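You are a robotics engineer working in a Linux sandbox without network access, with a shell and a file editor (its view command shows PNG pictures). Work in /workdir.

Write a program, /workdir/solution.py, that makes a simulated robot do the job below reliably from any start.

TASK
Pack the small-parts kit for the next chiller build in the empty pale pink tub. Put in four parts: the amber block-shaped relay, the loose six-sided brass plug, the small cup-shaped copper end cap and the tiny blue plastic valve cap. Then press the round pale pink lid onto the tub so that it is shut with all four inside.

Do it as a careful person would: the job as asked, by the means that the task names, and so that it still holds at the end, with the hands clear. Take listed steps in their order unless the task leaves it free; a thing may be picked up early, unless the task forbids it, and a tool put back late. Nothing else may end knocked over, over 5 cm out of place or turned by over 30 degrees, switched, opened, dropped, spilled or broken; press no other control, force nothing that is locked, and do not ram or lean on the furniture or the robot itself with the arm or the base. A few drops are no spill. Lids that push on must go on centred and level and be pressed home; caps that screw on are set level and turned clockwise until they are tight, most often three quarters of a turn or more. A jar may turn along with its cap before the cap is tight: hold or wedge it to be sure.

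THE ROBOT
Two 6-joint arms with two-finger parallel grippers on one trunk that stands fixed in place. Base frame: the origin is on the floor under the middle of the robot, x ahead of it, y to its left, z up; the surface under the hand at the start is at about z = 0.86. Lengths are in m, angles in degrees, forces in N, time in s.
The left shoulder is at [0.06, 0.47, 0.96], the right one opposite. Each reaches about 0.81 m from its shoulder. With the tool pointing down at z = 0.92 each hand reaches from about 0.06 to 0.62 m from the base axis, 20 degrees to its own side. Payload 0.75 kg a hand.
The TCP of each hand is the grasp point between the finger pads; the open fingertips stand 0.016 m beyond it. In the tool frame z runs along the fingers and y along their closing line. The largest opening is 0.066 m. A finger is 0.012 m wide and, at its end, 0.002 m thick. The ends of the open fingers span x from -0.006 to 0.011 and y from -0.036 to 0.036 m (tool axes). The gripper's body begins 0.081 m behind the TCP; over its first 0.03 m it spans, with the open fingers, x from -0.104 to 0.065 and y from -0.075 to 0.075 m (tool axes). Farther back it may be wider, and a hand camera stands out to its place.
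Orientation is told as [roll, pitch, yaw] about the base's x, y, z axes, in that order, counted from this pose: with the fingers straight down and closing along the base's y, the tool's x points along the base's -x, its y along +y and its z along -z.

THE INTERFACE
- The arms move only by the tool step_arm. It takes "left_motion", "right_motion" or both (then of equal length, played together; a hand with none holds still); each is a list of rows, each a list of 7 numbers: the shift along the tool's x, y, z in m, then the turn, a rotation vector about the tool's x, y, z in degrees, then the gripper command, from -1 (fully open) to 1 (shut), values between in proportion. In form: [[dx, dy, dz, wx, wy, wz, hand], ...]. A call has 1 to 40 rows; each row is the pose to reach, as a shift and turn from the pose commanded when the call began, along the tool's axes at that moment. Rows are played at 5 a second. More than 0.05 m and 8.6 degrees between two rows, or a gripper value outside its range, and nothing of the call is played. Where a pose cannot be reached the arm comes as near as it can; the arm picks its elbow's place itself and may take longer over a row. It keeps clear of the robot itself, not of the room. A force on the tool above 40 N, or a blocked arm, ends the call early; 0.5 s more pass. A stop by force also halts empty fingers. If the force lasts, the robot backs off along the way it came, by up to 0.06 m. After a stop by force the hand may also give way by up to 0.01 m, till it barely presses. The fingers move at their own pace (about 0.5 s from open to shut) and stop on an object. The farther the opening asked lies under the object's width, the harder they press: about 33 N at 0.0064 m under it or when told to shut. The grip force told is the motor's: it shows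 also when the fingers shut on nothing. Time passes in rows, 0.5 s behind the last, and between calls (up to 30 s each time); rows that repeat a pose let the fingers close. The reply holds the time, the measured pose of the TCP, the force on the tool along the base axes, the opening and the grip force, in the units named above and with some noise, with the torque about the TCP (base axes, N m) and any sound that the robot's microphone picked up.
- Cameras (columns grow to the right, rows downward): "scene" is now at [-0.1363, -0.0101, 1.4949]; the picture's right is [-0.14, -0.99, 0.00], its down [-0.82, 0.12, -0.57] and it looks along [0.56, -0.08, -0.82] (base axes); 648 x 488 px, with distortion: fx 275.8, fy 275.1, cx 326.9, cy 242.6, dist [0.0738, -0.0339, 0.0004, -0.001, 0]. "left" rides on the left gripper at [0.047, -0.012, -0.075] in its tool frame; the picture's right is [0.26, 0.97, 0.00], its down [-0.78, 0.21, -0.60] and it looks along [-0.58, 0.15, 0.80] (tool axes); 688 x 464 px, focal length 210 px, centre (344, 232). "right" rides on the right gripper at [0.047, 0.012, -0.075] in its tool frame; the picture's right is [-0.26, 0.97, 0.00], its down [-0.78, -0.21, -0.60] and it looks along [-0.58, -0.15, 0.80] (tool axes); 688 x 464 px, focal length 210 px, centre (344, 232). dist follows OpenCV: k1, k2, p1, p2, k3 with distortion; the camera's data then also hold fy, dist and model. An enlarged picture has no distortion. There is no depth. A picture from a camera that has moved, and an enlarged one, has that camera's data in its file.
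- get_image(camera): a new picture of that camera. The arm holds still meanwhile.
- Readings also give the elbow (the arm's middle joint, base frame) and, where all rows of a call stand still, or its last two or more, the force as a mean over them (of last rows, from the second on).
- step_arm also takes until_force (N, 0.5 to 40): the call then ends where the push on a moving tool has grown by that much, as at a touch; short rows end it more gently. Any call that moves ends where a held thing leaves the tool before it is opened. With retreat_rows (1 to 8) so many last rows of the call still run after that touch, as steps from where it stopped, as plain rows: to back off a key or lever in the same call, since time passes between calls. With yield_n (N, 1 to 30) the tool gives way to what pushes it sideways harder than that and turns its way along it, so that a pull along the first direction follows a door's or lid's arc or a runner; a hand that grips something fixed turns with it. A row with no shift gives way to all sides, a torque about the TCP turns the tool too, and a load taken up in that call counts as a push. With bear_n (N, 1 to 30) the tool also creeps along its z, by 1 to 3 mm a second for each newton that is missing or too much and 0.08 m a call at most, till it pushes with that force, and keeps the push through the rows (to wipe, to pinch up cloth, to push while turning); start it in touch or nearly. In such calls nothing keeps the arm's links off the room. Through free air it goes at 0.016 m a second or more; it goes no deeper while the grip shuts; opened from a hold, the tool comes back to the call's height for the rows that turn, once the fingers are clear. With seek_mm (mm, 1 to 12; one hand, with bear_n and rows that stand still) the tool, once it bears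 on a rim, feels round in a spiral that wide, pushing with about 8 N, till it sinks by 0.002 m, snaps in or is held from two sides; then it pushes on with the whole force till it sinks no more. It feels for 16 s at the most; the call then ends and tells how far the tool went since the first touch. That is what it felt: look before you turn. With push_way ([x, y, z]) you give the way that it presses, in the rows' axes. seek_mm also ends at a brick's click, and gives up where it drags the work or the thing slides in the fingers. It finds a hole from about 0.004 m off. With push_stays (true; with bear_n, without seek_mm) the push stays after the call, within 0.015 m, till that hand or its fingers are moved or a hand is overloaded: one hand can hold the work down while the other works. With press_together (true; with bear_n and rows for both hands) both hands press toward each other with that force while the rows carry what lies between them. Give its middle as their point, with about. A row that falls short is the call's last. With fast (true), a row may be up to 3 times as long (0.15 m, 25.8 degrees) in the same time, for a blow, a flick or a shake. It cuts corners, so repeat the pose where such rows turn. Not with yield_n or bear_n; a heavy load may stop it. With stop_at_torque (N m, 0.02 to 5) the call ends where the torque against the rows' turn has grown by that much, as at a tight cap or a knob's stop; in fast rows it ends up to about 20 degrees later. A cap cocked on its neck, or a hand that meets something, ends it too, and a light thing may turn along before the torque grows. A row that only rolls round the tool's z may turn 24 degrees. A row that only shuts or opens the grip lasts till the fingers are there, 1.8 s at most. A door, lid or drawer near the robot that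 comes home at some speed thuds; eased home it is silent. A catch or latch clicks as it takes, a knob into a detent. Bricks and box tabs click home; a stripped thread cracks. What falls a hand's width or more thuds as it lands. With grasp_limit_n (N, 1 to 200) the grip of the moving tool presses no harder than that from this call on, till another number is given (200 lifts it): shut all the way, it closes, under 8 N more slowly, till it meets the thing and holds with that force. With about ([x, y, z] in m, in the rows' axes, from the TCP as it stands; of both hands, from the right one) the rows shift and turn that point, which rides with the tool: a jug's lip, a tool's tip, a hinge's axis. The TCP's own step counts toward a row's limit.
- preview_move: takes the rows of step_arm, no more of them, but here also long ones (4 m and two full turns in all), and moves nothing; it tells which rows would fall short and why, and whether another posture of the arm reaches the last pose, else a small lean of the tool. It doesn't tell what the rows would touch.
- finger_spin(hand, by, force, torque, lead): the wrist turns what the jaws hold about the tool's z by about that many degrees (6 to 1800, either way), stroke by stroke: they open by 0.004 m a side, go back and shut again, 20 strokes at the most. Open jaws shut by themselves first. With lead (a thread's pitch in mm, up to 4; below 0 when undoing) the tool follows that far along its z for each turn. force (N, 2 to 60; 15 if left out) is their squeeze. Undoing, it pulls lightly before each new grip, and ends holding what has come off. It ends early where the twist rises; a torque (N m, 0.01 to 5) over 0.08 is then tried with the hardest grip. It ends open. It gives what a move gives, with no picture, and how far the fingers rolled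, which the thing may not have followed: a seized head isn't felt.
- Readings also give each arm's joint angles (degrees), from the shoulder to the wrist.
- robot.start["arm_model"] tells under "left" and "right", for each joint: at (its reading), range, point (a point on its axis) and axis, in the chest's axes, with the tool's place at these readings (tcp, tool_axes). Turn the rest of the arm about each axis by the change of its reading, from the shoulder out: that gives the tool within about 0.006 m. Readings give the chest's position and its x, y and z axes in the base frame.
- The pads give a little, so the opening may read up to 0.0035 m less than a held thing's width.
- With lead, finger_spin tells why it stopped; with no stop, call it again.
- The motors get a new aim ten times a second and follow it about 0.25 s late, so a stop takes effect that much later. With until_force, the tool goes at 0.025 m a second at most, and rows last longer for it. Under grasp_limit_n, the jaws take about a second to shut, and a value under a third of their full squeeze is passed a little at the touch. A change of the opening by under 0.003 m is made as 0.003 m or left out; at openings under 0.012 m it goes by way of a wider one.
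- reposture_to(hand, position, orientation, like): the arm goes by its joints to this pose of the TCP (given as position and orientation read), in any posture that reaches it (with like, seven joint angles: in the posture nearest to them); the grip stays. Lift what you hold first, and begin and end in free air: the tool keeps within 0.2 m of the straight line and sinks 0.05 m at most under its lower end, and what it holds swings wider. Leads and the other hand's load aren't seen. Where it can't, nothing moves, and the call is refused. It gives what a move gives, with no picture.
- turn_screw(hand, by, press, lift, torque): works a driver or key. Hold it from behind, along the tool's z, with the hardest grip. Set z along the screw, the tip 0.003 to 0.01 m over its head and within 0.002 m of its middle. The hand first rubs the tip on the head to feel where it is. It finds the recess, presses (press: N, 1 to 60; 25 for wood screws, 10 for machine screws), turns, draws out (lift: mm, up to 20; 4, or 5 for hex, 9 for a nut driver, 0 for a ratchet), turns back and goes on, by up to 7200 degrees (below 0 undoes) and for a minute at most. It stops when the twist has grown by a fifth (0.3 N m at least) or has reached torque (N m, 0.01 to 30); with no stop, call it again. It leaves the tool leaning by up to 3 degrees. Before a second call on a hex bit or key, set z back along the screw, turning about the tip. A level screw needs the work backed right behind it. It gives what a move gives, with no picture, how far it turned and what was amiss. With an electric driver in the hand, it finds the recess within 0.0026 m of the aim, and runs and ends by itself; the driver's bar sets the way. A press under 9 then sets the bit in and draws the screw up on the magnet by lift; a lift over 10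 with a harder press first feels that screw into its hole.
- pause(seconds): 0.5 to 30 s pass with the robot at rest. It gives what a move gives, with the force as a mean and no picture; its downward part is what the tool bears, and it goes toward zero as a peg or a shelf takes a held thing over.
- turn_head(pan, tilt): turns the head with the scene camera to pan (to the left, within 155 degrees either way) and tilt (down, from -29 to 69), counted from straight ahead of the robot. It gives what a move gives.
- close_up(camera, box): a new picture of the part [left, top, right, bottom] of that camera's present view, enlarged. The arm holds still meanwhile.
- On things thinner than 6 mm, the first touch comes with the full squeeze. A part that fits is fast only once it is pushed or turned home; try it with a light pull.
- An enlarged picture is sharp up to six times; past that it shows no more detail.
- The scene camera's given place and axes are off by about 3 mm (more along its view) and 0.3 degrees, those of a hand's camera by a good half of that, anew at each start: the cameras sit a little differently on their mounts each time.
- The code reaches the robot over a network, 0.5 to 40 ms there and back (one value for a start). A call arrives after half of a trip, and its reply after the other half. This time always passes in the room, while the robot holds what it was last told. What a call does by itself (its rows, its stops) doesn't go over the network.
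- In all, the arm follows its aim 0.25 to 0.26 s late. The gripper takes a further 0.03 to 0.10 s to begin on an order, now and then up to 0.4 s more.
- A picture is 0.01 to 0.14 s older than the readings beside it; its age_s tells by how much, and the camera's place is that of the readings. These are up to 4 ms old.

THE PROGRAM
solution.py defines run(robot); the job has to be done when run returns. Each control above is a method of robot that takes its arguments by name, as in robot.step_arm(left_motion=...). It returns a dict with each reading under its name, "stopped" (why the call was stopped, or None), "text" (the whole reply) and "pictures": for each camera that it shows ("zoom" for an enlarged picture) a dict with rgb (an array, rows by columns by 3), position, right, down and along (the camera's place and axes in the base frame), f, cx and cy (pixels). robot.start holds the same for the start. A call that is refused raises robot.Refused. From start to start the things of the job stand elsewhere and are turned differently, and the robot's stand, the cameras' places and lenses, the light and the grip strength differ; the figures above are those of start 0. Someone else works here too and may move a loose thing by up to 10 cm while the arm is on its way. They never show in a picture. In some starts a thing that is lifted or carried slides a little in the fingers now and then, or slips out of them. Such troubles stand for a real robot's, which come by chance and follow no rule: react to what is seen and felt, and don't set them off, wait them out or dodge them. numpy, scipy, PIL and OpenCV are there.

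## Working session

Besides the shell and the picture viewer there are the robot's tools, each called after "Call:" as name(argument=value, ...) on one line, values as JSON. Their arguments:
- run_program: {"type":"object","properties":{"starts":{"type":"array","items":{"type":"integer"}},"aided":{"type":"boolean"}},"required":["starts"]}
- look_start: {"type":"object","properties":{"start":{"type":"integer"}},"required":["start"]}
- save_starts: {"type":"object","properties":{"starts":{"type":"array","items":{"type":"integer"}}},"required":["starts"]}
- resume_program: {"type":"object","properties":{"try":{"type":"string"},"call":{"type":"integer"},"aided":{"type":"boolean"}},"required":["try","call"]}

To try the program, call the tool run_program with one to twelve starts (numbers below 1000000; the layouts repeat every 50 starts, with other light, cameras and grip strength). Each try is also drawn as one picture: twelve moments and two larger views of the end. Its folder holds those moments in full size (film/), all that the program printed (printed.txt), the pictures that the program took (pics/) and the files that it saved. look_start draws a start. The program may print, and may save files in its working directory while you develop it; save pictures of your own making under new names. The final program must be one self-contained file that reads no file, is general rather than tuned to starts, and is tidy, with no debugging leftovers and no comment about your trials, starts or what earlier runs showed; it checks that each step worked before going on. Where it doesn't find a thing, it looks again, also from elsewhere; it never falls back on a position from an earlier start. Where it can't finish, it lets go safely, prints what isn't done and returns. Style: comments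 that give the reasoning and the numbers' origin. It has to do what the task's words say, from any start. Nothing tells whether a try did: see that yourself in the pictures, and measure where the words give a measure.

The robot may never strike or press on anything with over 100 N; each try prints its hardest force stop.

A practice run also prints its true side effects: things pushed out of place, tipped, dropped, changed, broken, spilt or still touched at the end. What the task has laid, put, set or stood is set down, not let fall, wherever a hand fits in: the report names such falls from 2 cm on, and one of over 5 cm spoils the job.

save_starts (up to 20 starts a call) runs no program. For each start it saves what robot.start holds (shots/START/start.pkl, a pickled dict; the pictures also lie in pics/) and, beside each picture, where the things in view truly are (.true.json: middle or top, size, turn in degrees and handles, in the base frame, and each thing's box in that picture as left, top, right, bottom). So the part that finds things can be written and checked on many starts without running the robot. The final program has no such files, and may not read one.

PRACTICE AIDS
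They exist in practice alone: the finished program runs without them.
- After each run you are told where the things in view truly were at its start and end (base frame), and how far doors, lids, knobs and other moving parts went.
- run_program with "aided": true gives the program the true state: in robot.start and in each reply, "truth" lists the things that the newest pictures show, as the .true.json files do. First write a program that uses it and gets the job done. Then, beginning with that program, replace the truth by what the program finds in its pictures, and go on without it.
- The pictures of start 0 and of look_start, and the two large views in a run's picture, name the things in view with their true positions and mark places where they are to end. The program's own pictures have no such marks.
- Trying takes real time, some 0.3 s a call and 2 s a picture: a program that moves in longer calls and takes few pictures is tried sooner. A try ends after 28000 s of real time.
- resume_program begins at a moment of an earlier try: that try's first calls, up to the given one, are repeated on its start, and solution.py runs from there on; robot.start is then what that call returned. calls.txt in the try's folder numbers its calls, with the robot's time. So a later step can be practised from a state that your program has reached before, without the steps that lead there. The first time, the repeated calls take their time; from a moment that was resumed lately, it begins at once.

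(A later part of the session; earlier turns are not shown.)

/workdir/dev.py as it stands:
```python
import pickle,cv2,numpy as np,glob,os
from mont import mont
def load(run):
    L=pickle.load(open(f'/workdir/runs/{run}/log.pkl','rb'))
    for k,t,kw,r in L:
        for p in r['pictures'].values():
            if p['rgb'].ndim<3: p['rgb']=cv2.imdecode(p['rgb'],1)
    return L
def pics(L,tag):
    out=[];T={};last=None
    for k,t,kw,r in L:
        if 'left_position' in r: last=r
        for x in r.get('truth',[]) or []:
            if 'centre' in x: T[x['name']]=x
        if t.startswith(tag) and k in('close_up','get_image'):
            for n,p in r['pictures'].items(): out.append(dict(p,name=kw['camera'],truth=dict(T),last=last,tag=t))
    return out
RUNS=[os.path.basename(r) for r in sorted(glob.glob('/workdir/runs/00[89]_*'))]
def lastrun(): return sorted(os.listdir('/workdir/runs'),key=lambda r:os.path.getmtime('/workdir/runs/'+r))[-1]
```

```bash
cd /workdir && cat src/c_plan.py; cat src/z_dev.py
```

```text
FINGER = np.array([(-0.068, -0.022, 0.022, 0.027), (-0.045, -0.026, 0.026, 0.025),
                   (-0.032, -0.021, 0.024, 0.023), (0.017, -0.004, 0.009, 0.003)])
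PAD = np.array([0.0025, 0.0, 0.010])
TRAVEL, NEAR, CARRY = 1.02, 0.04, RIM + 0.018
LID_TILT, LID_REACH, LID_OPENING, TIP_DROP = 28, 0.058, 0.055, 0.019
PINCH_OPENING = 0.046


def fingers(opening):
    points = []
    for z in np.linspace(FINGER[0, 0], FINGER[-1, 0], 18):
        low, high, thick = (np.interp(z, FINGER[:, 0], FINGER[:, k]) for k in (1, 2, 3))
        points += product((low, high), (opening / 2 + thick, -opening / 2 - thick), [z])
    return np.array(points)


def plate(low, high, half, z):
    xs, ys = (np.linspace(a, b, int((b - a) / 0.007) + 2) for a, b in ((low, high), (-half, half)))
    return np.array(list(product(xs, ys, [z])))


BODY = np.vstack([plate(-0.02, 0.02, 0.075, -0.075), plate(0.033, 0.061, 0.026, -0.06),
                  plate(0.058, 0.065, 0.026, -0.085), plate(-0.104, -0.02, 0.025, -0.085),
                  plate(0.04, 0.045, 0.045, -0.15)])


def tilt_of(pose):
    return -np.degrees(np.arcsin(pose.R[2, 0]))


def hover(arm, pose):
    return arm.within_reach(pose.at_height(max(TRAVEL, pose.p[2])))


def grid(xs, ys, cell):
    return [np.array([x, y, BENCH]) for x, y in product(*(np.arange(a, b + cell / 2, cell) for a, b in (xs, ys)))]


def clasp(arms, lid, half=LID_REACH):
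    """Poses of both hands with the lid, whose underside has the given pose, between their fingertips."""
    return {arm: Pose(lid.place([0, arm.sign * half, TIP_DROP + 0.002]), lid.R @ leaning(-90 * arm.sign, LID_TILT))
            for arm in arms}


def level(point, z):
    return Pose(at(point, z), np.eye(3))


class Planner:
    def __init__(self, arms, tub, lid, parts):
        self.arms, self.tub, self.lid, self.parts = arms, tub, lid, parts
        self.bench, self.filled = None, np.zeros((0, 3))
        self.troubles, self.ease, self.chance = 0, 0, np.random.default_rng(0)

    def impasse(self, why):
        self.ease = min(self.ease + 1, 3)
        return Mishap(why)

    def whim(self):
        return self.chance.uniform(0, 0.3 * min(self.troubles, 4))

    def loose(self, *but):
        return [thing for thing in (self.tub, self.lid, *self.parts) if thing.pose and thing not in but]

    def gaps(self, points, *but):
        return np.min([self.bench.gaps(points)] + [thing.gaps(points) for thing in self.loose(*but)], axis=0)

    def room(self, arm, pose, opening, *but):
        near = pose.backed(NEAR)
        path = np.vstack([np.linspace(pose.p, near.p, 3), np.linspace(near.p, hover(arm, near).p, 4)[1:]])
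        cloud = np.vstack([fingers(opening), BODY[::2]]) @ pose.R.T + path[:, None]
        if cloud[..., 2].min() < BENCH + 0.001:
            return 0.0
        return self.gaps(cloud[cloud[..., 2] < RIM + 0.015], *but).min(initial=1)

    def grip(self, arm, part, *but):
        pad = at(part.middle, max(part.top - (part.hold if part.rest == UPRIGHT else 0.011), BENCH + 0.012))
        yaw = bearing((part.pose.R @ turn("xyz", [*part.rest, 0]).T)[:, 0])
        ways = []
        for heading, tilt in product(yaw + np.arange(0, 360, 10), [*range(-30, 60, 10), 55]):
            R, width = leaning(heading, tilt), part.width(heading + 90)
            pose = Pose(pad + 0.007 * (part.big and width < 0.029) * compass(heading) - R @ PAD, R)
            cost = (arm.strain(pose) + arm.strain(hover(arm, pose.backed(NEAR))) + 0.03 * abs(tilt + (10 if part.big else 20))
                    + 200 * width + 0.002 * arm.swing(pose) + self.whim())
            if cost < np.inf and width < 0.037 + 0.003 * self.ease:
                ways.append((cost, pose, min(width + 0.022, JAW)))
        best = (np.inf, None, None)
        for cost, pose, opening in sorted(ways, key=lambda way: way[0]):
            if cost < best[0]:
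                room = self.room(arm, pose, opening, part, *but)
                cost += 200 * max(0.018 - room, 0) if room > 0.005 - 0.0015 * self.ease else np.inf
                if cost < best[0]:
                    best = (cost, pose, opening)
        return best[1:]

    def stopover(self, arm, part, grip):
        spots = grid((self.bench.edge + 0.05, 0.58), (-0.34, 0.34), 0.02)
        for spot in sorted(spots, key=lambda spot: apart(spot, part.middle)):
            if apart(spot, arm.shoulder) < 0.53 and self.gaps(spot, part) > 0.05:
                for R in (turn("z", swing) for swing in (0, 30, -30, 60, -60)):
                    pose = Pose(spot + R @ (grip.p - at(part.middle, BENCH - 0.001)), R @ grip.R)
                    if arm.strain(pose) < np.inf and self.room(arm, pose, 0.055, part) > 0.012:
                        return pose
        raise self.impasse(f"there is no room to set the {part.name} down")

    def way_in(self, arm, part, grip, opening):
        held, centre = grip.local(part.points), at(self.tub.middle, RIM)
        depths = np.arange(0.0, 0.08, 0.002)
        best = (np.inf, None, None)
        for tilt, offset in product(range(-25, 15, 5), (-0.003, 0.0, 0.003)):
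            R = leaning(0, tilt)
            path = offset * R[:, 0] + depths[:, None] * R[:, 2]
            inner, outer = (points @ R.T + path[:, None] for points in (np.vstack([fingers(opening), held]), BODY))
            radius, height = np.linalg.norm(inner[..., :2], axis=-1), inner[..., 2]
            wall = np.hypot(np.maximum(height, 0), np.maximum(BORE + TAPER * np.minimum(height, 0) - radius, 0))
            rim = np.hypot(np.maximum(outer[..., 2], 0), np.linalg.norm(outer[..., :2], axis=-1) - BORE - 0.002)
            fall = RIM - FLOOR + height.min(1)
            k = np.sum(np.minimum.accumulate((wall.min(1) > 0.0025) & (rim.min(1) > 0.006) & (fall > 0.002))) - 1
            if k < 0 or fall[k] > (0.035 if part.rest == UPRIGHT else 0.042):
                continue
            back = (held @ R[2]).min() / R[2, 2] + 0.012 + depths[k]
            for frame in (Pose(centre, turn("z", heading)) for heading in range(0, 360, 15)):
                pose = Pose(frame.place(path[k]), frame.R @ R)
                aside = at(pose.place(held.mean(0)) - centre, 0)
                crowd = np.exp(-np.sum((self.filled - aside) ** 2, axis=1) / 0.018 ** 2).sum()
                cost = (arm.strain(pose) + arm.strain(pose.backed(back)) + 0.001 * arm.swing(pose) + self.whim()
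                        + 100 * max(fall[k], 0.008) + 0.01 * crowd + 0.03 * part.big * abs(tilt - tilt_of(grip))
                        + (100 if part.big else 30) * (aside[0] / 2 - np.linalg.norm(aside)))
                if cost < best[0]:
                    best = (cost, pose, back)
                    self.dev = (bearing(pose.R[:, 1]) - 90, tilt, offset, fall[k], crowd / 1000, *aside[:2])
        return best[1:]

    def pinches(self):
        ways = []
        for arm, swing, tilt, side in product(self.arms, range(-60, 61, 15), range(0, 70, 10), (90, -90)):
            heading = arm.heading(self.tub.middle) + swing
            height = RIM - 0.004 + 0.00035 * max(tilt - 40, 0)
            pose = Pose(at(self.tub.middle + 0.05 * compass(heading + side), height), leaning(heading, tilt))
            cost = 2 * arm.strain(pose) + 0.02 * abs(tilt - 10) + 0.005 * abs(swing) + self.whim()
            if cost < np.inf and self.room(arm, pose, PINCH_OPENING, self.tub) > 0.002:
                ways.append((cost, arm, pose))
        return sorted(ways, key=lambda way: way[0])

    def shift_of_tub(self, ready):
        stands, now, pinches = [], self.tub.pose, self.pinches()
        front = self.bench.edge + TUB_FOOT + 0.008
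        home = [max(front, 0.28), 0.0]
        for spot in grid((front, 0.5), (-0.2, 0.2), 0.01):
            room = self.gaps(spot, self.tub) - TUB_RADIUS
            if room > 0.02:
                path = np.linspace(now.p, spot, 15)
                tops = [thing.top for thing in self.loose(self.tub) if thing.gaps(path).min() < TUB_RADIUS + 0.008]
                lift = max(tops + [BENCH]) - BENCH + 0.012
                stands.append((apart(spot, home) + 3 * max(0.06 - room, 0) + 3 * lift, spot, lift))
        for _, spot, lift in sorted(stands, key=lambda stand: stand[0]):
            ways = ((arm, pose, spot, lift) for _, arm, pose in pinches
                    if all(arm.strain(pose.shifted(by)) < limit for by, limit in (
                        (spot - now.p, 0.3), (spot - now.p + lift * UP, 0.3), (lift * UP, np.inf))))
            self.tub.pose = level(spot, BENCH)
            way = pinches and ready(0.02) and next(ways, None)
            self.tub.pose = now
            if way:
                return way
        raise self.impasse("the tub cannot be brought within reach")

    def serves(self, arm, margin=0.0):
        return apart(self.tub.middle, arm.shoulder) < 0.57 - margin

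    def next_part(self):
        for part in self.loose(self.tub, self.lid):
            for arm in sorted(self.arms, key=lambda arm: max(apart(part.middle, arm.shoulder), 0.5)
                              - 0.07 * self.serves(arm)):
                if self.grip(arm, part, self.tub)[0]:
                    return arm, part
        raise self.impasse("no hand can get at the parts that are left")

    def span(self, point):
        hands = clasp(self.arms, level(point, CARRY)).items()
        return max(arm.stretch(pose) if arm.strain(pose) < np.inf else np.inf for arm, pose in hands)

    def both_reach(self, point, margin):
        return self.span(point) + margin < 0.555 + 0.01 * self.ease

    def can_clasp(self, spot, margin):
        hands = clasp(self.arms, level(spot, BENCH + 0.002), LID_REACH + 0.02).items()
        return (self.gaps(spot, self.lid) > LID_RADIUS + 0.005 + margin and self.both_reach(spot, margin)
                and all(self.room(arm, pose, LID_OPENING, self.lid) > 0.004 + margin / 2 for arm, pose in hands))

    def places_for_lid(self, margin):
        spots = grid((self.bench.edge + LID_RADIUS, 0.48), (-0.04, 0.04), 0.01)
        return sorted((spot for spot in spots if self.can_clasp(spot, margin)),
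                      key=lambda spot: max(self.span(spot), 0.52) + 0.05 * apart(spot, self.lid.middle) + self.whim() / 100)

    def push_of_lid(self):
        start, spots = self.lid.pose.p, self.places_for_lid(0.012)[:15]
        nearer = min(self.arms, key=lambda arm: apart(start, arm.shoulder))
        if spots and apart(start, nearer.shoulder) > 0.53:
            spots += [start - 0.07 * compass(nearer.heading(start) + swing) for swing in (0, 30, -30)]
        for (flip, tilt), spot, arm in product(((0, LID_TILT), (0, 10), (180, 10), (180, 25)), spots, self.arms):
            way = bearing(spot - start)
            behind = start - (LID_REACH + 0.02) * compass(way) + (TIP_DROP + 0.002) * UP
            first = Pose(behind, leaning(way + flip, tilt))
            length = apart(spot, start) + 0.02
            path = [first.shifted(along * compass(way)) for along in np.linspace(0, length, 6)]
            if (max(map(arm.strain, path)) < np.inf
                    and self.gaps(np.linspace(start, spot, 12), self.lid).min() > LID_RADIUS + 0.004
                    and all(self.room(arm, pose, LID_OPENING, self.lid) > 0.004 for pose in path)):
                return arm, first, length * compass(way)
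        return None

# ---- development harness
import pickle,time
import builtins,io
OUT=io.StringIO()
def print(*a):
    builtins.print(*a,file=OUT)
    if str(a[0]).startswith(('Trouble','The four','Not done','Could','cpu')): builtins.print(SPY[0].n,str(' '.join(map(str,a)))[:110])
np.set_printoptions(precision=1,suppress=True,linewidth=200)
LOG=[]; TAG=['']; SPY=[]
TN={'shut tub':'flux tub','tub':'flux tub','lid':'flux tub lid','relay':'amber relay','brass plug':'brass plug','copper end cap':'copper end cap','blue valve cap':'blue service cap'}
def _tl(p):
    h=bearing(p.R[:,1])-90; return '%s h%.0f t%.0f'%(p.p*1000,(h+180)%360-180,tilt_of(p))
def _tr(th):
    t=SPY[0].truth.get(TN.get(th.name)); return '' if not t else ' | true %s tilt %s yaw %s'%(np.array(t['centre'])*1000,t['tilt'],t['yaw'])
def dev(k,*a):
    o=a
    if k=='weak' and a[1].score<.55 and a[0].pose is None and not a[0].big: return
    if k=='sight':
        d=getattr(a[2],'dev',None); a[2].dev=None; o=(a[0].side,'FAILED' if a[1] is None else a[1],'' if d is None else '%d/%d'%(d[2],d[1]))
    elif k in('seen','weak','inside'):
        s=a[1]; o=(a[0].name,'%.2f'%s.score)+(() if s.pose is None else ((s.pose.place(a[0].shape).min(0)+s.pose.place(a[0].shape).max(0))*500,'' if a[0].round else 'yaw %.0f'%bearing(s.pose.R[:,0]),'' if s.rest==(0,0) else s.rest))+(_tr(a[0]),)
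    elif k=='missing': o=[t.name for t in a[0]]
    elif k=='arrived': o=(a[0].side,_tl(a[1]),'miss',(a[0].pose.p-a[1].p)*1000)
    elif k=='move_tub': o=(a[0].side,_tl(a[1]),'to',a[2]*1000,'%.3f'%a[3])
    elif k=='set_down': o=(a[0].side,_tl(a[1]))
    elif k=='shut': o=(a[0].side,a[1].name,'width',a[0].width)
    elif k=='way_in': o=(a[0].dev[:3],np.array(a[0].dev[3:])*1000)
    elif k=='released': o=(a[1].name,)
    print('%3d %5.0fs %-8s'%(SPY[0].n,SPY[0].clock,k),*o)
class Spy:
    def __init__(s,r): s.r=r; s.start=r.start; s.Refused=r.Refused; s.n=0; s.clock=0; LOG.append(('start','',{},r.start)); s.truth={}; s.upd(r.start); SPY.append(s)
    def upd(s,o):
        s.clock=o.get('clock',s.clock)
        for t in o.get('truth',[]) or []:
            if 'centre' in t: s.truth[t['name']]=t
    def __getattr__(s,k):
        f=getattr(s.r,k)
        def g(**kw):
            o=f(**kw); s.n+=1; s.upd(o)
            c=dict(o); c['pictures']={n:{**p,'rgb':cv2.imencode('.jpg',p['rgb'],[1,97,cv2.IMWRITE_JPEG_SAMPLING_FACTOR,cv2.IMWRITE_JPEG_SAMPLING_FACTOR_444])[1]} for n,p in o['pictures'].items()}
            LOG.append((k,TAG[0],kw,c))
            if o['stopped']: print('   [call %d %s stopped: %s]'%(s.n,k,o['stopped']))
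            if o.get('heard'): print('   [call %d heard %s]'%(s.n,o['heard']))
            return o
        return g
_run=run
def run(robot):
    try: _run(Spy(robot))
    finally: pickle.dump(LOG,open('log.pkl','wb')); print('cpu %.0f'%time.process_time()); open('dev.txt','w').write(OUT.getvalue())
```

```bash
cd /workdir && sed -n 1,330p src/d_job.py
```

```text
TILES = [np.array([x, y, BENCH]) for x in (0.28, 0.43, 0.58) for y in (-0.33, -0.11, 0.11, 0.33)]
GRIP, SQUEEZE = 14, 11
Hold = namedtuple("Hold", "arm part grip")


class Job:
    def __init__(self, robot):
        self.robot, self.rig = robot, Rig(robot)
        self.tub, self.lid, self.shut_tub, *self.parts = things_of_the_job()
        self.packed, self.let_in, self.areas = [], [], {}
        self.holding = None
        self.lid_on = self.seated = False
        self.scene = self.bench = None
        self.plan = Planner(self.rig.arms, self.tub, self.lid, self.parts)

    # ---- looking

    def view(self, point, half=0.17):
        (u, v), w = self.scene.pixels(point), half / self.scene.pixel_size(point)
        box = [int(u - w), int(v - 0.75 * w), int(u + w), int(v + 0.75 * w)]
        return Picture(self.robot.close_up(camera="scene", box=box)["pictures"]["zoom"])

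    def sight(self, arm):
        picture = Picture(self.robot.get_image(camera=arm.side)["pictures"][arm.side])
        mount = Pose(arm.read.local(picture.eye.p), arm.read.R.T @ picture.eye.R)

        def eye(error):
            tool = arm.corrected(arm.read, error)
            return Pose(tool.place(mount.p), tool.R @ mount.R)

        error = self.bench.place(picture, eye, arm.error)
        dev("sight", arm, error, self.bench)
        if error is not None:
            arm.error = error
        picture.eye = eye(arm.error)
        return picture

    def find(self, picture, thing, rest, near=None, within=0.0):
        eye, behind = picture.eye.p, None
        if self.tub.pose and thing not in (self.tub, self.shut_tub):
            if near is None or np.linalg.norm(near - eye) >= np.linalg.norm(self.tub.middle - eye):
                behind = self.tub.points
        return picture.find(thing, rest, near, within, behind)

    def find_again(self, picture, thing, within):
        return self.find(picture, thing, thing.rest, thing.middle, within)

    def search(self, things, pictures, *area):
        for thing in things:
            found = [self.find(picture, thing, rest, *area) for picture in pictures for rest in thing.rests]
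            best = max(found, key=merit)
            dev("seen" if best.score > thing.sure else "weak", thing, best)
            if best.score > thing.sure:
                thing.pose, thing.rest = best.pose, best.rest
                thing.rivals = [rival for rival in found if rival.score > 0.3 and apart(rival.middle, best.middle) < 0.025]
        return [thing for thing in things if thing.pose is None]

    def search_by_hand(self, missing):
        for arm, (x, y) in product(self.rig.arms, ((0.5, 0.05), (0.3, 0.0), (0.5, 0.25))):
            if missing:
                point = np.array([x, y * arm.sign, TRAVEL + 0.02])
                self.park(arm)
                self.travel(arm, Pose(point, leaning(arm.heading(point), 0)))
                missing = self.search(missing, [self.sight(arm)])
        return missing

    def survey(self):
        self.park()
        self.rig.note(self.robot.turn_head(pan=0, tilt=48))
        self.scene = Picture(self.robot.get_image(camera="scene")["pictures"]["scene"])
        tiles, things = [self.view(point) for point in TILES], [self.tub, self.lid, *self.parts]
        missing = self.search(things, tiles)
        self.bench = BenchMap(tiles)
        for arm, (x, y) in product(self.rig.arms, ((0.32, 0.27), (0.38, 0.2))):
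            if not arm.error.any():
                point = np.array([x, y * arm.sign, TRAVEL])
                self.rig.move({arm: Pose(point, leaning(arm.heading(point), -15))})
                missing = self.search(missing, [self.sight(arm)])
        self.search_by_hand(missing)
        self.bench.leave_out([thing for thing in things if thing.pose])
        self.plan.bench = self.bench

    def review(self):
        self.park()
        whole = self.view(np.array([0.42, 0.0, BENCH]), 0.36)
        if len(self.packed) == len(self.parts) and self.tub.pose and self.covered(whole):
            self.lid_on, self.seated = True, False
            return
        held = [self.holding.part] if self.holding else []
        things = [thing for thing in (self.tub, self.lid, *self.parts) if thing not in self.packed + held]
        for thing in things:
            if thing.pose and self.find_again(whole, thing, 0.012).score < 0.3 and not (
                    thing is not self.tub and self.tub.pose and whole.hides(self.tub, thing)):
                thing.pose = None
        missing = [thing for thing in things if thing.pose is None]
        if missing:
            dev("missing", missing)
            missing = self.search(missing, [self.view(point) for point in TILES])
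            missing = self.search_by_hand(missing)
        if self.tub in missing:
            raise Mishap("the tub is nowhere to be seen")
        if self.lid in missing:
            self.park()
            if not self.covered(whole):
                here = self.tub.middle
                self.move_tub(lambda margin: apart(self.tub.middle, here) > 0.08)
            raise Mishap("the lid is not lying on the bench")
        if missing:
            self.look_for_strays(missing)
        self.packed = self.search(self.packed, [whole], self.tub.middle, 0.16)
        self.park()

    def look_for_strays(self, missing):
        arm = min(self.rig.arms, key=lambda arm: apart(self.tub.middle, arm.shoulder))
        self.park(arm)
        self.travel(arm, Pose(self.tub.middle, leaning(arm.heading(self.tub.middle) + 120, -20)))
        self.look_inside(arm, missing)
        for part in missing:
            if part not in self.packed + self.let_in:
                raise Mishap(f"the {part.name} is nowhere to be seen")
        self.packed = list({*self.packed, *missing})

    def look_inside(self, arm, parts):
        picture = self.sight(arm)
        floor = np.array([at(spot, 0) for spot in grid((-0.044, 0.044), (-0.044, 0.044), 0.002)])
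        floor = floor[np.linalg.norm(floor, axis=1) < 0.045]
        u, v = picture.pixel_index(at(self.tub.middle, FLOOR + 0.02) + floor)
        filled = {part.colour: floor[picture.masks[part.colour][v, u] > 0] for part in self.parts}
        areas = {colour: len(spots) * 0.002 ** 2 for colour, spots in filled.items()}
        self.plan.filled = np.vstack([*filled.values(), filled["yellow"]])
        dev("colours", {k: round(v * 1e6) for k, v in areas.items()})
        new = [part for part in parts if areas[part.colour] > self.areas.get(part.colour, 0) + 1e-4]
        if new:
            self.packed, self.areas = self.packed + new, areas

    def choose_rest(self, picture, thing):
        def agreement(first):
            second = self.find(picture, thing, first.rest, first.middle, 0.02)
            return merit(first) + merit(second) - (apart(first.middle, second.middle) / 0.01 if second.pose else 2)

        firsts = [max(rivals, key=merit) for rivals in (
            [rival for rival in thing.rivals if rival.rest == rest] for rest in thing.rests) if rivals]
        if len(firsts) > 1:
            _, thing.pose, thing.rest, _ = max(firsts, key=agreement)
        thing.rivals = []

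    def spot(self, arm, thing):
        picture = self.sight(arm)
        if thing is not self.tub:
            tub = self.find_again(picture, self.tub, 0.12)
            if tub.score > 0.5 and apart(tub.middle, self.tub.middle) > 0.025:
                self.tub.pose = tub.pose
                raise Mishap("the tub has been moved")
        self.choose_rest(picture, thing)
        sighting = self.find_again(picture, thing, 0.02)
        if sighting.score < 0.3:
            dev("weak", thing, sighting)
            sighting = self.find_again(self.view(thing.middle), thing, 0.02)
        dev("seen", thing, sighting)
        before, thing.pose = thing.middle, sighting.pose if sighting.score > 0.3 else None
        if thing.pose is None:
            raise Mishap(f"the {thing.name} is not where it was")
        return at(thing.middle - before, 0)

    # ---- moving

    def rise(self, arms):
        low = {arm: hover(arm, arm.pose) for arm in arms if arm.pose.p[2] < TRAVEL - 0.015}
        if low:
            self.rig.move(low)

    def travel(self, arm, pose):
        self.rise([arm])
        self.rig.move({arm: hover(arm, pose)}, 0.04)

    def park(self, *but):
        goals = {arm: Pose([0.3, 0.5 * arm.sign, 1.08], leaning(-30 * arm.sign, 0))
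                 for arm in self.rig.arms if arm not in but}
        goals = {arm: goal for arm, goal in goals.items() if np.linalg.norm(goal.p - arm.pose.p) > 0.03}
        if goals:
            self.rise(goals)
            self.rig.move(goals, 0.045, learn=False)

    def look_over(self, arm, thing, goal, back=NEAR):
        self.travel(arm, goal.backed(back))
        return goal.shifted(self.spot(arm, thing))

    def close_in(self, arm, thing, goal, back=NEAR):
        if apart(arm.pose.p, hover(arm, goal.backed(back)).p) > 0.01 or arm.swing(goal) > 10:
            self.travel(arm, goal.backed(back))
        self.rig.move({arm: goal.backed(back)}, 0.02)
        goal = goal.shifted(self.spot(arm, thing))
        self.rig.settle({arm: goal.backed(back)})
        self.rig.move({arm: goal}, 0.01, learn=False)
        dev("arrived", arm, goal)
        miss = goal.local(arm.pose.p)
        if max(np.hypot(*miss[:2]), -miss[2]) > 0.008:
            raise Mishap(f"the hand is held up at the {thing.name}")
        return goal

    # ---- the tub

    def move_tub(self, ready):
        arm, pinch, spot, lift = self.plan.shift_of_tub(ready)
        dev("move_tub", arm, pinch, spot, lift)
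        arm.opening = PINCH_OPENING
        pinch = self.close_in(arm, self.tub, self.look_over(arm, self.tub, pinch))
        self.rig.jaws(arm, 0.0, grasp_limit_n=15)
        dev("shut", arm, self.tub)
        if not 0.0005 < arm.width < 0.01:
            raise Mishap("the fingers have missed the tub's wall")
        there = pinch.shifted(spot - self.tub.pose.p)
        self.rig.move({arm: pinch.shifted(lift * UP)}, 0.012, learn=False)
        self.rig.move({arm: there.shifted(lift * UP)}, 0.02, learn=False)
        self.rig.move({arm: there.shifted(-0.002 * UP)}, 0.008, learn=False)
        self.tub.pose = level(spot, BENCH)
        self.rig.jaws(arm, 0.03)
        self.rig.move({arm: there.backed(NEAR)}, 0.02)

    # ---- the parts

    def take(self, arm, part):
        grip, arm.opening = self.plan.grip(arm, part)
        self.look_over(arm, part, grip)
        grip, opening = self.plan.grip(arm, part)
        if grip is None:
            raise Mishap(f"there is no room to take the {part.name}")
        arm.opening = opening
        grip = self.close_in(arm, part, grip)
        self.rig.settle({arm: grip}, 0.002, 0.01)
        self.rig.jaws(arm, 0.0, grasp_limit_n=GRIP)
        dev("shut", arm, part)
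        if arm.width < 0.012:
            raise Mishap(f"the fingers have missed the {part.name}")
        self.holding = Hold(arm, part, arm.pose)
        self.rig.move({arm: grip.backed(NEAR)}, 0.015, learn=False)

    def lower(self, arm, goal, left):
        for pose in map(goal.backed, np.linspace(left, 0, 2 + int(left / 0.009))[1:]):
            self.rig.move({arm: pose}, 0.005, learn=False)
            dev("arrived", arm, pose)
            if arm.pose.p[2] - pose.p[2] > 0.003:
                break

    def set_down(self):
        arm, part, grip = self.holding
        there = self.plan.stopover(arm, part, grip)
        dev("set_down", arm, there)
        self.travel(arm, there.backed(NEAR))
        self.rig.move({arm: there.backed(NEAR)}, 0.02)
        self.sight(arm)
        self.rig.move({arm: there.backed(0.008)}, 0.01, learn=False)
        self.lower(arm, there.shifted(-0.002 * UP), 0.008)
        self.rig.jaws(arm, arm.width + 0.02)
        part.pose = Pose(at(there.place(grip.local(part.pose.p)), part.pose.p[2]), there.R @ grip.R.T @ part.pose.R)
        self.holding = None
        self.rig.move({arm: there.backed(NEAR)}, 0.02)

    def put_in(self):
        arm, part, grip = self.holding
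        opening = arm.width + 0.005
        inside, back = self.plan.way_in(arm, part, grip, opening)
        if inside is None:
            return self.set_down()
        dev("way_in", self.plan)
        inside = self.look_over(arm, self.tub, inside, back)
        left = max(FLOOR + 0.046 - inside.place(grip.local(part.points))[:, 2].min(), 0)
        inside = self.close_in(arm, self.tub, inside.backed(left), back - left).backed(-left)
        self.lower(arm, inside, left)
        self.rig.jaws(arm, opening)
        self.holding, part.pose = None, None
        self.let_in.append(part)
        dev("released", self, part)
        self.rig.move({arm: arm.pose.backed(0.022)}, 0.01, learn=False)
        self.rig.jaws(arm, opening + 0.01)
        self.rig.move({arm: inside.backed(back)}, 0.015, learn=False)
        self.rig.jaws(arm, JAW)
        self.look_inside(arm, [part])

    def pack(self):
        if not self.holding:
            arm, part = self.plan.next_part()

            def ready(margin):
                return self.plan.serves(arm, margin) and self.plan.grip(arm, part)[0]

            if not ready(0):
                return self.move_tub(ready)
            self.take(arm, part)
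        arm, part, grip = self.holding
        if part.big and (tilt_of(grip) > 15 or arm.width > 0.029) and apart(part.middle, arm.shoulder) > 0.54:
            self.set_down()
        else:
            self.put_in()

    # ---- the lid

    def touch_bench(self, goals):
        self.rig.move({arm: pose.shifted(0.008 * UP) for arm, pose in goals.items()}, 0.015, learn=False)
        self.rig.move({arm: pose.shifted(-0.011 * UP) for arm, pose in goals.items()}, 0.005, learn=False)
        for arm, pose in goals.items():
            high = arm.pose.p[2] - (pose.p[2] - 0.002)
            dev("touch", arm.side, round(high * 1000, 1))
            if abs(high) > 0.007:
                raise Mishap("the fingertips have not met the bench beside the lid")
            arm.error[2] -= 1000 * high

    def push_lid(self, arm, first, way):
        dev("push", arm.side, _tl(first), way * 1000)
        arm.opening = LID_OPENING
        first = self.look_over(arm, self.lid, first.shifted(0.012 * UP))
        first = self.close_in(arm, self.lid, first).shifted(-0.012 * UP)
        self.touch_bench({arm: first})
        self.rig.move({arm: first}, 0.005, learn=False)
        self.rig.move({arm: first.shifted(way)}, 0.012, learn=False)
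        ahead = compass(bearing(way))
        self.lid.pose = self.lid.pose.shifted(way - 0.02 * ahead)
        self.rig.move({arm: first.shifted(way - 0.015 * ahead + 0.015 * UP)}, 0.015, learn=False)

    def lid_in_hands(self):
        left, right = (arm.pose.p for arm in self.rig.arms)
        return (left + right) / 2 - (TIP_DROP + 0.002) * UP, np.linalg.norm(left - right) / 2

    def lid_is_held(self):
        return self.rig.left.force[1] < 0 and abs(self.lid_in_hands()[1] - LID_REACH) < 0.007

    def carry(self, point, step=0.008, R=np.eye(3), free=True):
        for _ in range(3):
```

```bash
cd /workdir && sed -n 331,570p src/d_job.py; cat src/x_lid.py lg.sh t5.py t12.py
```

```text
            if self.lid_is_held():
                with suppress(Mishap):
                    self.rig.move(clasp(self.rig.arms, Pose(point, R), self.lid_in_hands()[1]), step, free, False)
                    dev("carry", point * 1000, "miss", (self.lid_in_hands()[0] - point) * 1000, (self.rig.left.pose.p - self.rig.right.pose.p) * 1000)
                    if self.lid_is_held():
                        return
        raise Mishap("the lid is not between the hands")

    def hands_beside(self, lid):
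        for arm in self.rig.arms:
            arm.opening = LID_OPENING
        goals = clasp(self.rig.arms, lid, LID_REACH + 0.04)
        self.rig.move({arm: hover(arm, pose) for arm, pose in goals.items()}, 0.04)

    def pick_up_lid(self, lid):
        arms, z = self.rig.arms, lid.p[2] + TIP_DROP
        self.rig.move(clasp(arms, lid.shifted(-0.005 * UP), LID_REACH - 0.002), 0.005, learn=False)
        for arm in arms:
            arm.force = np.array([0.0, -SQUEEZE * arm.sign, 0.0])
        self.rig.move({arm: arm.pose.at_height(z - 0.004) for arm in arms}, learn=False)
        dev("tips", [round(1000 * (arm.pose.p[2] - z), 1) for arm in arms])
        if max(arm.pose.p[2] for arm in arms) > z + 0.004:
            self.let_go()
            raise Mishap("the fingertips have ridden up the lid's side")
        for arm in arms:
            arm.error[2] -= 1000 * (arm.pose.p[2] - z - 0.002)
        start = self.lid_in_hands()[0]
        for height in np.linspace(lid.p[2], CARRY, 2 + int((CARRY - lid.p[2]) / 0.03))[1:]:
            self.carry(at(start, height))

    def let_go(self):
        for arm in self.rig.arms:
            arm.force, arm.opening = np.zeros(3), LID_OPENING + 0.004
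        self.rig.move({arm: arm.pose.shifted([0, 0.02 * arm.sign, 0]) for arm in self.rig.arms}, 0.008, learn=False)

    def lay_down(self):
        spot = (self.plan.places_for_lid(0.012) + [self.lid.middle])[0]
        self.carry(at(self.lid_in_hands()[0], CARRY))
        self.carry(at(spot, CARRY))
        self.carry(at(spot, BENCH - 0.003), free=False)
        self.let_go()
        self.lid.pose = level(spot, BENCH)

    def tub_below(self):
        under = self.lid_in_hands()[0]
        picture = self.view(at(self.tub.middle, BENCH + 0.06), 0.2)
        sighting = picture.find(self.tub, UPRIGHT, self.tub.middle, 0.13, level(under, under[2]).place(self.lid.shape))
        dev("seen", self.tub, sighting)
        if sighting.score < 0.25:
            raise Mishap("the tub is not to be seen under the lid")
        return sighting.pose

    def seat_lid(self):
        for way in map(compass, (0, 180, 90, 270)):
            for _ in range(4):
                self.tub.pose = self.tub_below()
                if not self.plan.both_reach(self.tub.middle, 0.0):
                    raise Mishap("the tub is out of reach of both hands")
                if apart(self.tub.middle, self.lid_in_hands()[0]) < 0.004:
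                    break
                self.carry(at(self.tub.middle, CARRY))
            else:
                raise Mishap("the tub does not stay under the lid")
            rim, tipped = at(self.tub.middle, RIM), spin(8 * np.cross(way, UP))
            self.carry(rim - 0.007 * way + 0.014 * UP, 0.005, tipped)
            self.carry(rim - 0.007 * way + 0.008 * UP, 0.003, tipped)
            for along, up, R in ((-0.007, 0.002, tipped), (0.008, 0.002, tipped),
                                 (0.008, -0.004, np.eye(3)), (0.007, -0.010, np.eye(3))):
                self.carry(rim + along * way + up * UP, 0.003, R, free=False)
            if self.snapped() or self.lid_in_hands()[0][2] < RIM - 0.003:
                self.tub.pose, self.lid_on, self.seated = level(self.lid_in_hands()[0], BENCH), True, True
                return self.jog_lid()
            self.carry(at(self.lid_in_hands()[0], CARRY), 0.005)
        raise Mishap("the lid does not drop over the rim")

    def jog_lid(self):
        held = {arm: arm.pose for arm in self.rig.arms}
        self.let_go()
        for arm, push in zip(self.rig.arms, (0.004, 0.002)):
            for out in (-push, 0.02):
                self.rig.move({arm: held[arm].shifted([0, out * arm.sign, -0.001])}, 0.006, learn=False)
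            dev("jog", arm.side)

    def put_lid_on(self):
        plan = self.plan

        def ready(margin):
            return plan.both_reach(self.tub.middle, margin) and (
                plan.can_clasp(self.lid.middle, 0.0) or plan.push_of_lid())

        if not ready(0.005):
            return self.move_tub(ready)
        if not plan.can_clasp(self.lid.middle, 0.0):
            return self.push_lid(*plan.push_of_lid())
        self.hands_beside(self.lid.pose)
        self.spot(self.rig.left, self.lid)
        self.rig.move(clasp(self.rig.arms, self.lid.pose.shifted(0.06 * UP), LID_REACH + 0.03), 0.02)
        for arm in self.rig.arms:
            self.spot(arm, self.lid)
        self.touch_bench(clasp(self.rig.arms, self.lid.pose, LID_REACH + 0.02))
        self.pick_up_lid(self.lid.pose)
        self.seat_lid()

    def snapped(self):
        return "snap" in self.rig.heard

    def covered(self, picture):
        u, v = picture.pixel_index(at(self.tub.middle, RIM) + ring(0.015, 0))
        return picture.masks["pink"][v, u].mean() > 0.8 and np.median(picture.light[v, u]) > -0.35

    def check_lid(self):
        picture = self.view(self.tub.middle, 0.2)
        sighting = picture.find(self.shut_tub, UPRIGHT, self.tub.middle, 0.13)
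        dev("seen", self.shut_tub, sighting)
        if sighting.score > 0.3 and (self.seated or apart(sighting.middle, self.tub.middle) > 0.012):
            self.tub.pose = sighting.pose
        self.lid_on = self.covered(picture)
        if not self.lid_on:
            raise Mishap("the lid is not on the tub")

    def press_lid(self):
        rig = self.rig
        for arm in rig.arms:
            arm.opening = 0.04
        top = at(self.tub.middle, SEAT + LID_HEIGHT + TIP_DROP)
        tips = {arm: Pose(top + [0, 0.042 * arm.sign, 0], leaning(-90 * arm.sign, 40)) for arm in rig.arms}
        self.rise(rig.arms)
        rig.move({arm: pose.shifted([0, 0.015 * arm.sign, 0.04]) for arm, pose in tips.items()})
        self.check_lid()
        if apart(top, self.tub.middle) > 0.006:
            raise Mishap("the lid is not under the fingers")
        rig.move({arm: pose.shifted(0.012 * UP) for arm, pose in tips.items()}, 0.01)
        rig.move({arm: pose.shifted(-0.004 * UP) for arm, pose in tips.items()}, 0.004, learn=False)
        for force in (7, 12, 17, 22, 26, 29):
            if not self.snapped():
                for arm in rig.arms:
                    arm.force = -force * UP
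                rig.move({arm: arm.pose for arm in rig.arms}, learn=False, relax=False)
                dev("press", force, [_tl(a.pose) for a in rig.arms], rig.reply["left_wrist_force"], rig.reply["right_wrist_force"])
        for arm in rig.arms:
            arm.force = np.zeros(3)
        rig.move({arm: pose.shifted([0, 0.015 * arm.sign, 0.04]) for arm, pose in tips.items()}, 0.01, learn=False)

    def reseat_lid(self):
        lid = level(self.tub.middle, RIM + 0.001)
        self.hands_beside(lid)
        for arm in self.rig.arms:
            self.sight(arm)
        self.rig.settle(clasp(self.rig.arms, lid.shifted(-0.005 * UP), LID_REACH + 0.04))
        self.pick_up_lid(lid)
        self.lid_on = apart(self.tub_below().p, self.tub.middle) > 0.01
        if self.lid_on:
            self.carry(lid.p - 0.003 * UP, 0.004, free=False)
            self.let_go()
        else:
            self.seat_lid()

    def shut(self):
        if self.snapped():
            self.park()
        self.check_lid()
        if self.snapped():
            return True
        if not self.seated:
            self.reseat_lid()
        self.press_lid()
        self.seated = self.snapped()
        if not self.seated:
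            raise Mishap("the lid has not snapped shut")

    # ---- the whole

    def step(self):
        if self.plan.bench is None:
            return self.survey()
        if not self.lid_on:
            self.review()
        if self.lid_on:
            return self.shut()
        if len(self.packed) < len(self.parts):
            return self.pack()
        self.rig.heard = ""
        return self.put_lid_on()

    def recover(self):
        if self.lid_is_held():
            self.lay_down()
        for arm in self.rig.arms:
            arm.force = np.zeros(3)
            if self.holding and arm is self.holding.arm and arm.width < 0.012:
                self.holding.part.pose, self.holding = None, None
            if arm.opening == 0 and not self.holding:
                self.rig.jaws(arm, 0.03)
            if arm.pose.p[2] < TRAVEL - 0.015:
                inside = self.tub.pose and apart(arm.pose.p, self.tub.middle) < 0.04
                back = RIM + 0.05 - arm.pose.p[2] if inside else NEAR
                self.rig.move({arm: arm.within_reach(arm.pose.backed(back))}, 0.015, learn=False)
        self.park()
        for arm in self.rig.arms:
            self.rig.resync(arm)

    def leave_off(self):
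        self.recover()
        if self.holding:
            self.set_down()
        self.park()

    def work(self):
        trouble = None
        for _ in range(50):
            try:
                if trouble:
                    self.recover()
                    trouble = None
                if self.step():
                    return print("The four parts are in the tub and its lid is shut.")
            except (Mishap, self.robot.Refused) as mishap:
                trouble = str(mishap)
                print("Trouble:", trouble)
                self.plan.troubles += 1
                if self.plan.troubles > 10:
                    break
        try:
            self.leave_off()
        except (Mishap, self.robot.Refused) as mishap:
            print("Could not clear the hands:", mishap)
        left = [f"the {part.name} is not in the tub" for part in self.parts if part not in self.packed]
        print("Not done:", "; ".join(left + ["the lid is not known to be shut"]))


def run(robot):
    Job(robot).work()

# ---- test harness: own drops, to practise the recovery
_Job=Job
class Job(_Job):
    def __init__(s,robot):
        super().__init__(robot); s.rng=np.random.default_rng(int(abs(robot.start['left_position'][1])*1e5)); s.done=set()
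    def put_in(s):
        arm,part,grip=s.holding
        if part.name not in s.done and DROP_PARTS and s.rng.random()<{'relay':.3,'blue valve cap':.3}.get(part.name,.8):
            s.done.add(part.name); a=s.rng.uniform(0,360); g=arm.pose
            g=Pose(at(g.p+s.rng.uniform(0,.6)*(s.tub.middle-g.p),s.rng.uniform(.99,1.03)),spin(s.rng.uniform(5,25)*compass(a))@g.R)
            s.rise([arm]); s.rig.move({arm:arm.within_reach(g)}); s.rig.jaws(arm,JAW); s.rig.jaws(arm,0.0); raise Mishap('TEST drop '+part.name)
        s.done.add(part.name); super().put_in()
    def seat_lid(s):
        if 'lid' not in s.done:
            s.done.add('lid'); r=s.rng.choice(OFFSETS); a=s.rng.uniform(-90,90) if r>.02 else s.rng.uniform(0,360)
            s.carry(at(s.tub.middle+r*compass(a),CARRY)); s.let_go(); raise Mishap('TEST drop lid %.3f %.0f'%(r,a))
        super().seat_lid()
DROP_PARTS=False; OFFSETS=[.006,.008,.012,.018,.025,.035,.08]
#!/bin/sh
# lg.sh RUN first last : dev log between two calls, without the sight lines
awk -v a=$2 -v b=$3 '{ if ($1 ~ /^[0-9]+$/) n=$1; if (n>=a && n<=b) print }' /workdir/runs/$1/dev.txt | grep -v " sight  *[lr][a-z]* \[" | cut -c1-170 | sed 's/np.float64//; s/; the commanded pose.*//'
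from dev import *
import numpy as np,sys,re
np.set_printoptions(precision=0,suppress=True,linewidth=200)
def show(run,a,b):
    L=pickle.load(open(f'/workdir/runs/{run}/log.pkl','rb')); print('==',run); z0=None
    for i in range(a,b+1):
        k,t,kw,r=L[i]
        if 'left_position' not in r: continue
        l,rr=(np.array(r[s+'_position'])*1000 for s in('left','right'))
        if z0 is None: z0=l[2],rr[2]
        T={x['name']:x for x in r.get('truth',[]) or [] if 'centre' in x}; d=T.get('flux tub lid'); tb=T.get('flux tub')
        print(i,'zL %.1f zR %.1f gap %.0f x %.0f'%(l[2]-z0[0],rr[2]-z0[1],l[1]-rr[1],(l[0]+rr[0])/2),'F',np.array(r['left_wrist_force']),np.array(r['right_wrist_force']),'g %.0f %.0f'%(r['left_finger_force'],r['right_finger_force']),'' if not d else 'lid %s t%d'%(np.array(d['centre'])*1000-[0,0,866],d['tilt']),'' if not tb or not d or d['centre'][2]<.94 else 'tub %s'%(np.array(tb['centre'][:2])*1000),r.get('heard') or '','STOP' if r['stopped'] else '')
for s in sys.argv[1:]:
    run,a,b=s.split(':'); show(run,int(a),int(b))
from dev import *
import numpy as np,sys,glob
for d in sorted(glob.glob('/workdir/runs/%s_*'%sys.argv[1])):
    try: L=pickle.load(open(d+'/log.pkl','rb'))
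    except Exception: continue
    T={};N={}
    for i,(k,t,kw,r) in enumerate(L):
        tr={x['name']:x for x in r.get('truth',[]) or [] if 'centre' in x}
        for n,x in tr.items():
            if 'flux tub' in tr: T[n]=(np.array(x['centre'])-[*tr['flux tub']['centre'][:2],0])*1000,x.get('tilt',0),i
    snap=[i for i,x in enumerate(L) if 'snap' in str(x[3].get('heard',''))]
    print(d.split('/')[-1],'snap',snap,'lid',T['flux tub lid'][0].round(),'t%d @%d'%T['flux tub lid'][1:],' '.join('%s r%.0f z%.0f'%(n.split()[0],np.hypot(*T[n][0][:2]),T[n][0][2]) for n in('amber relay','brass plug','copper end cap','blue service cap')))
```

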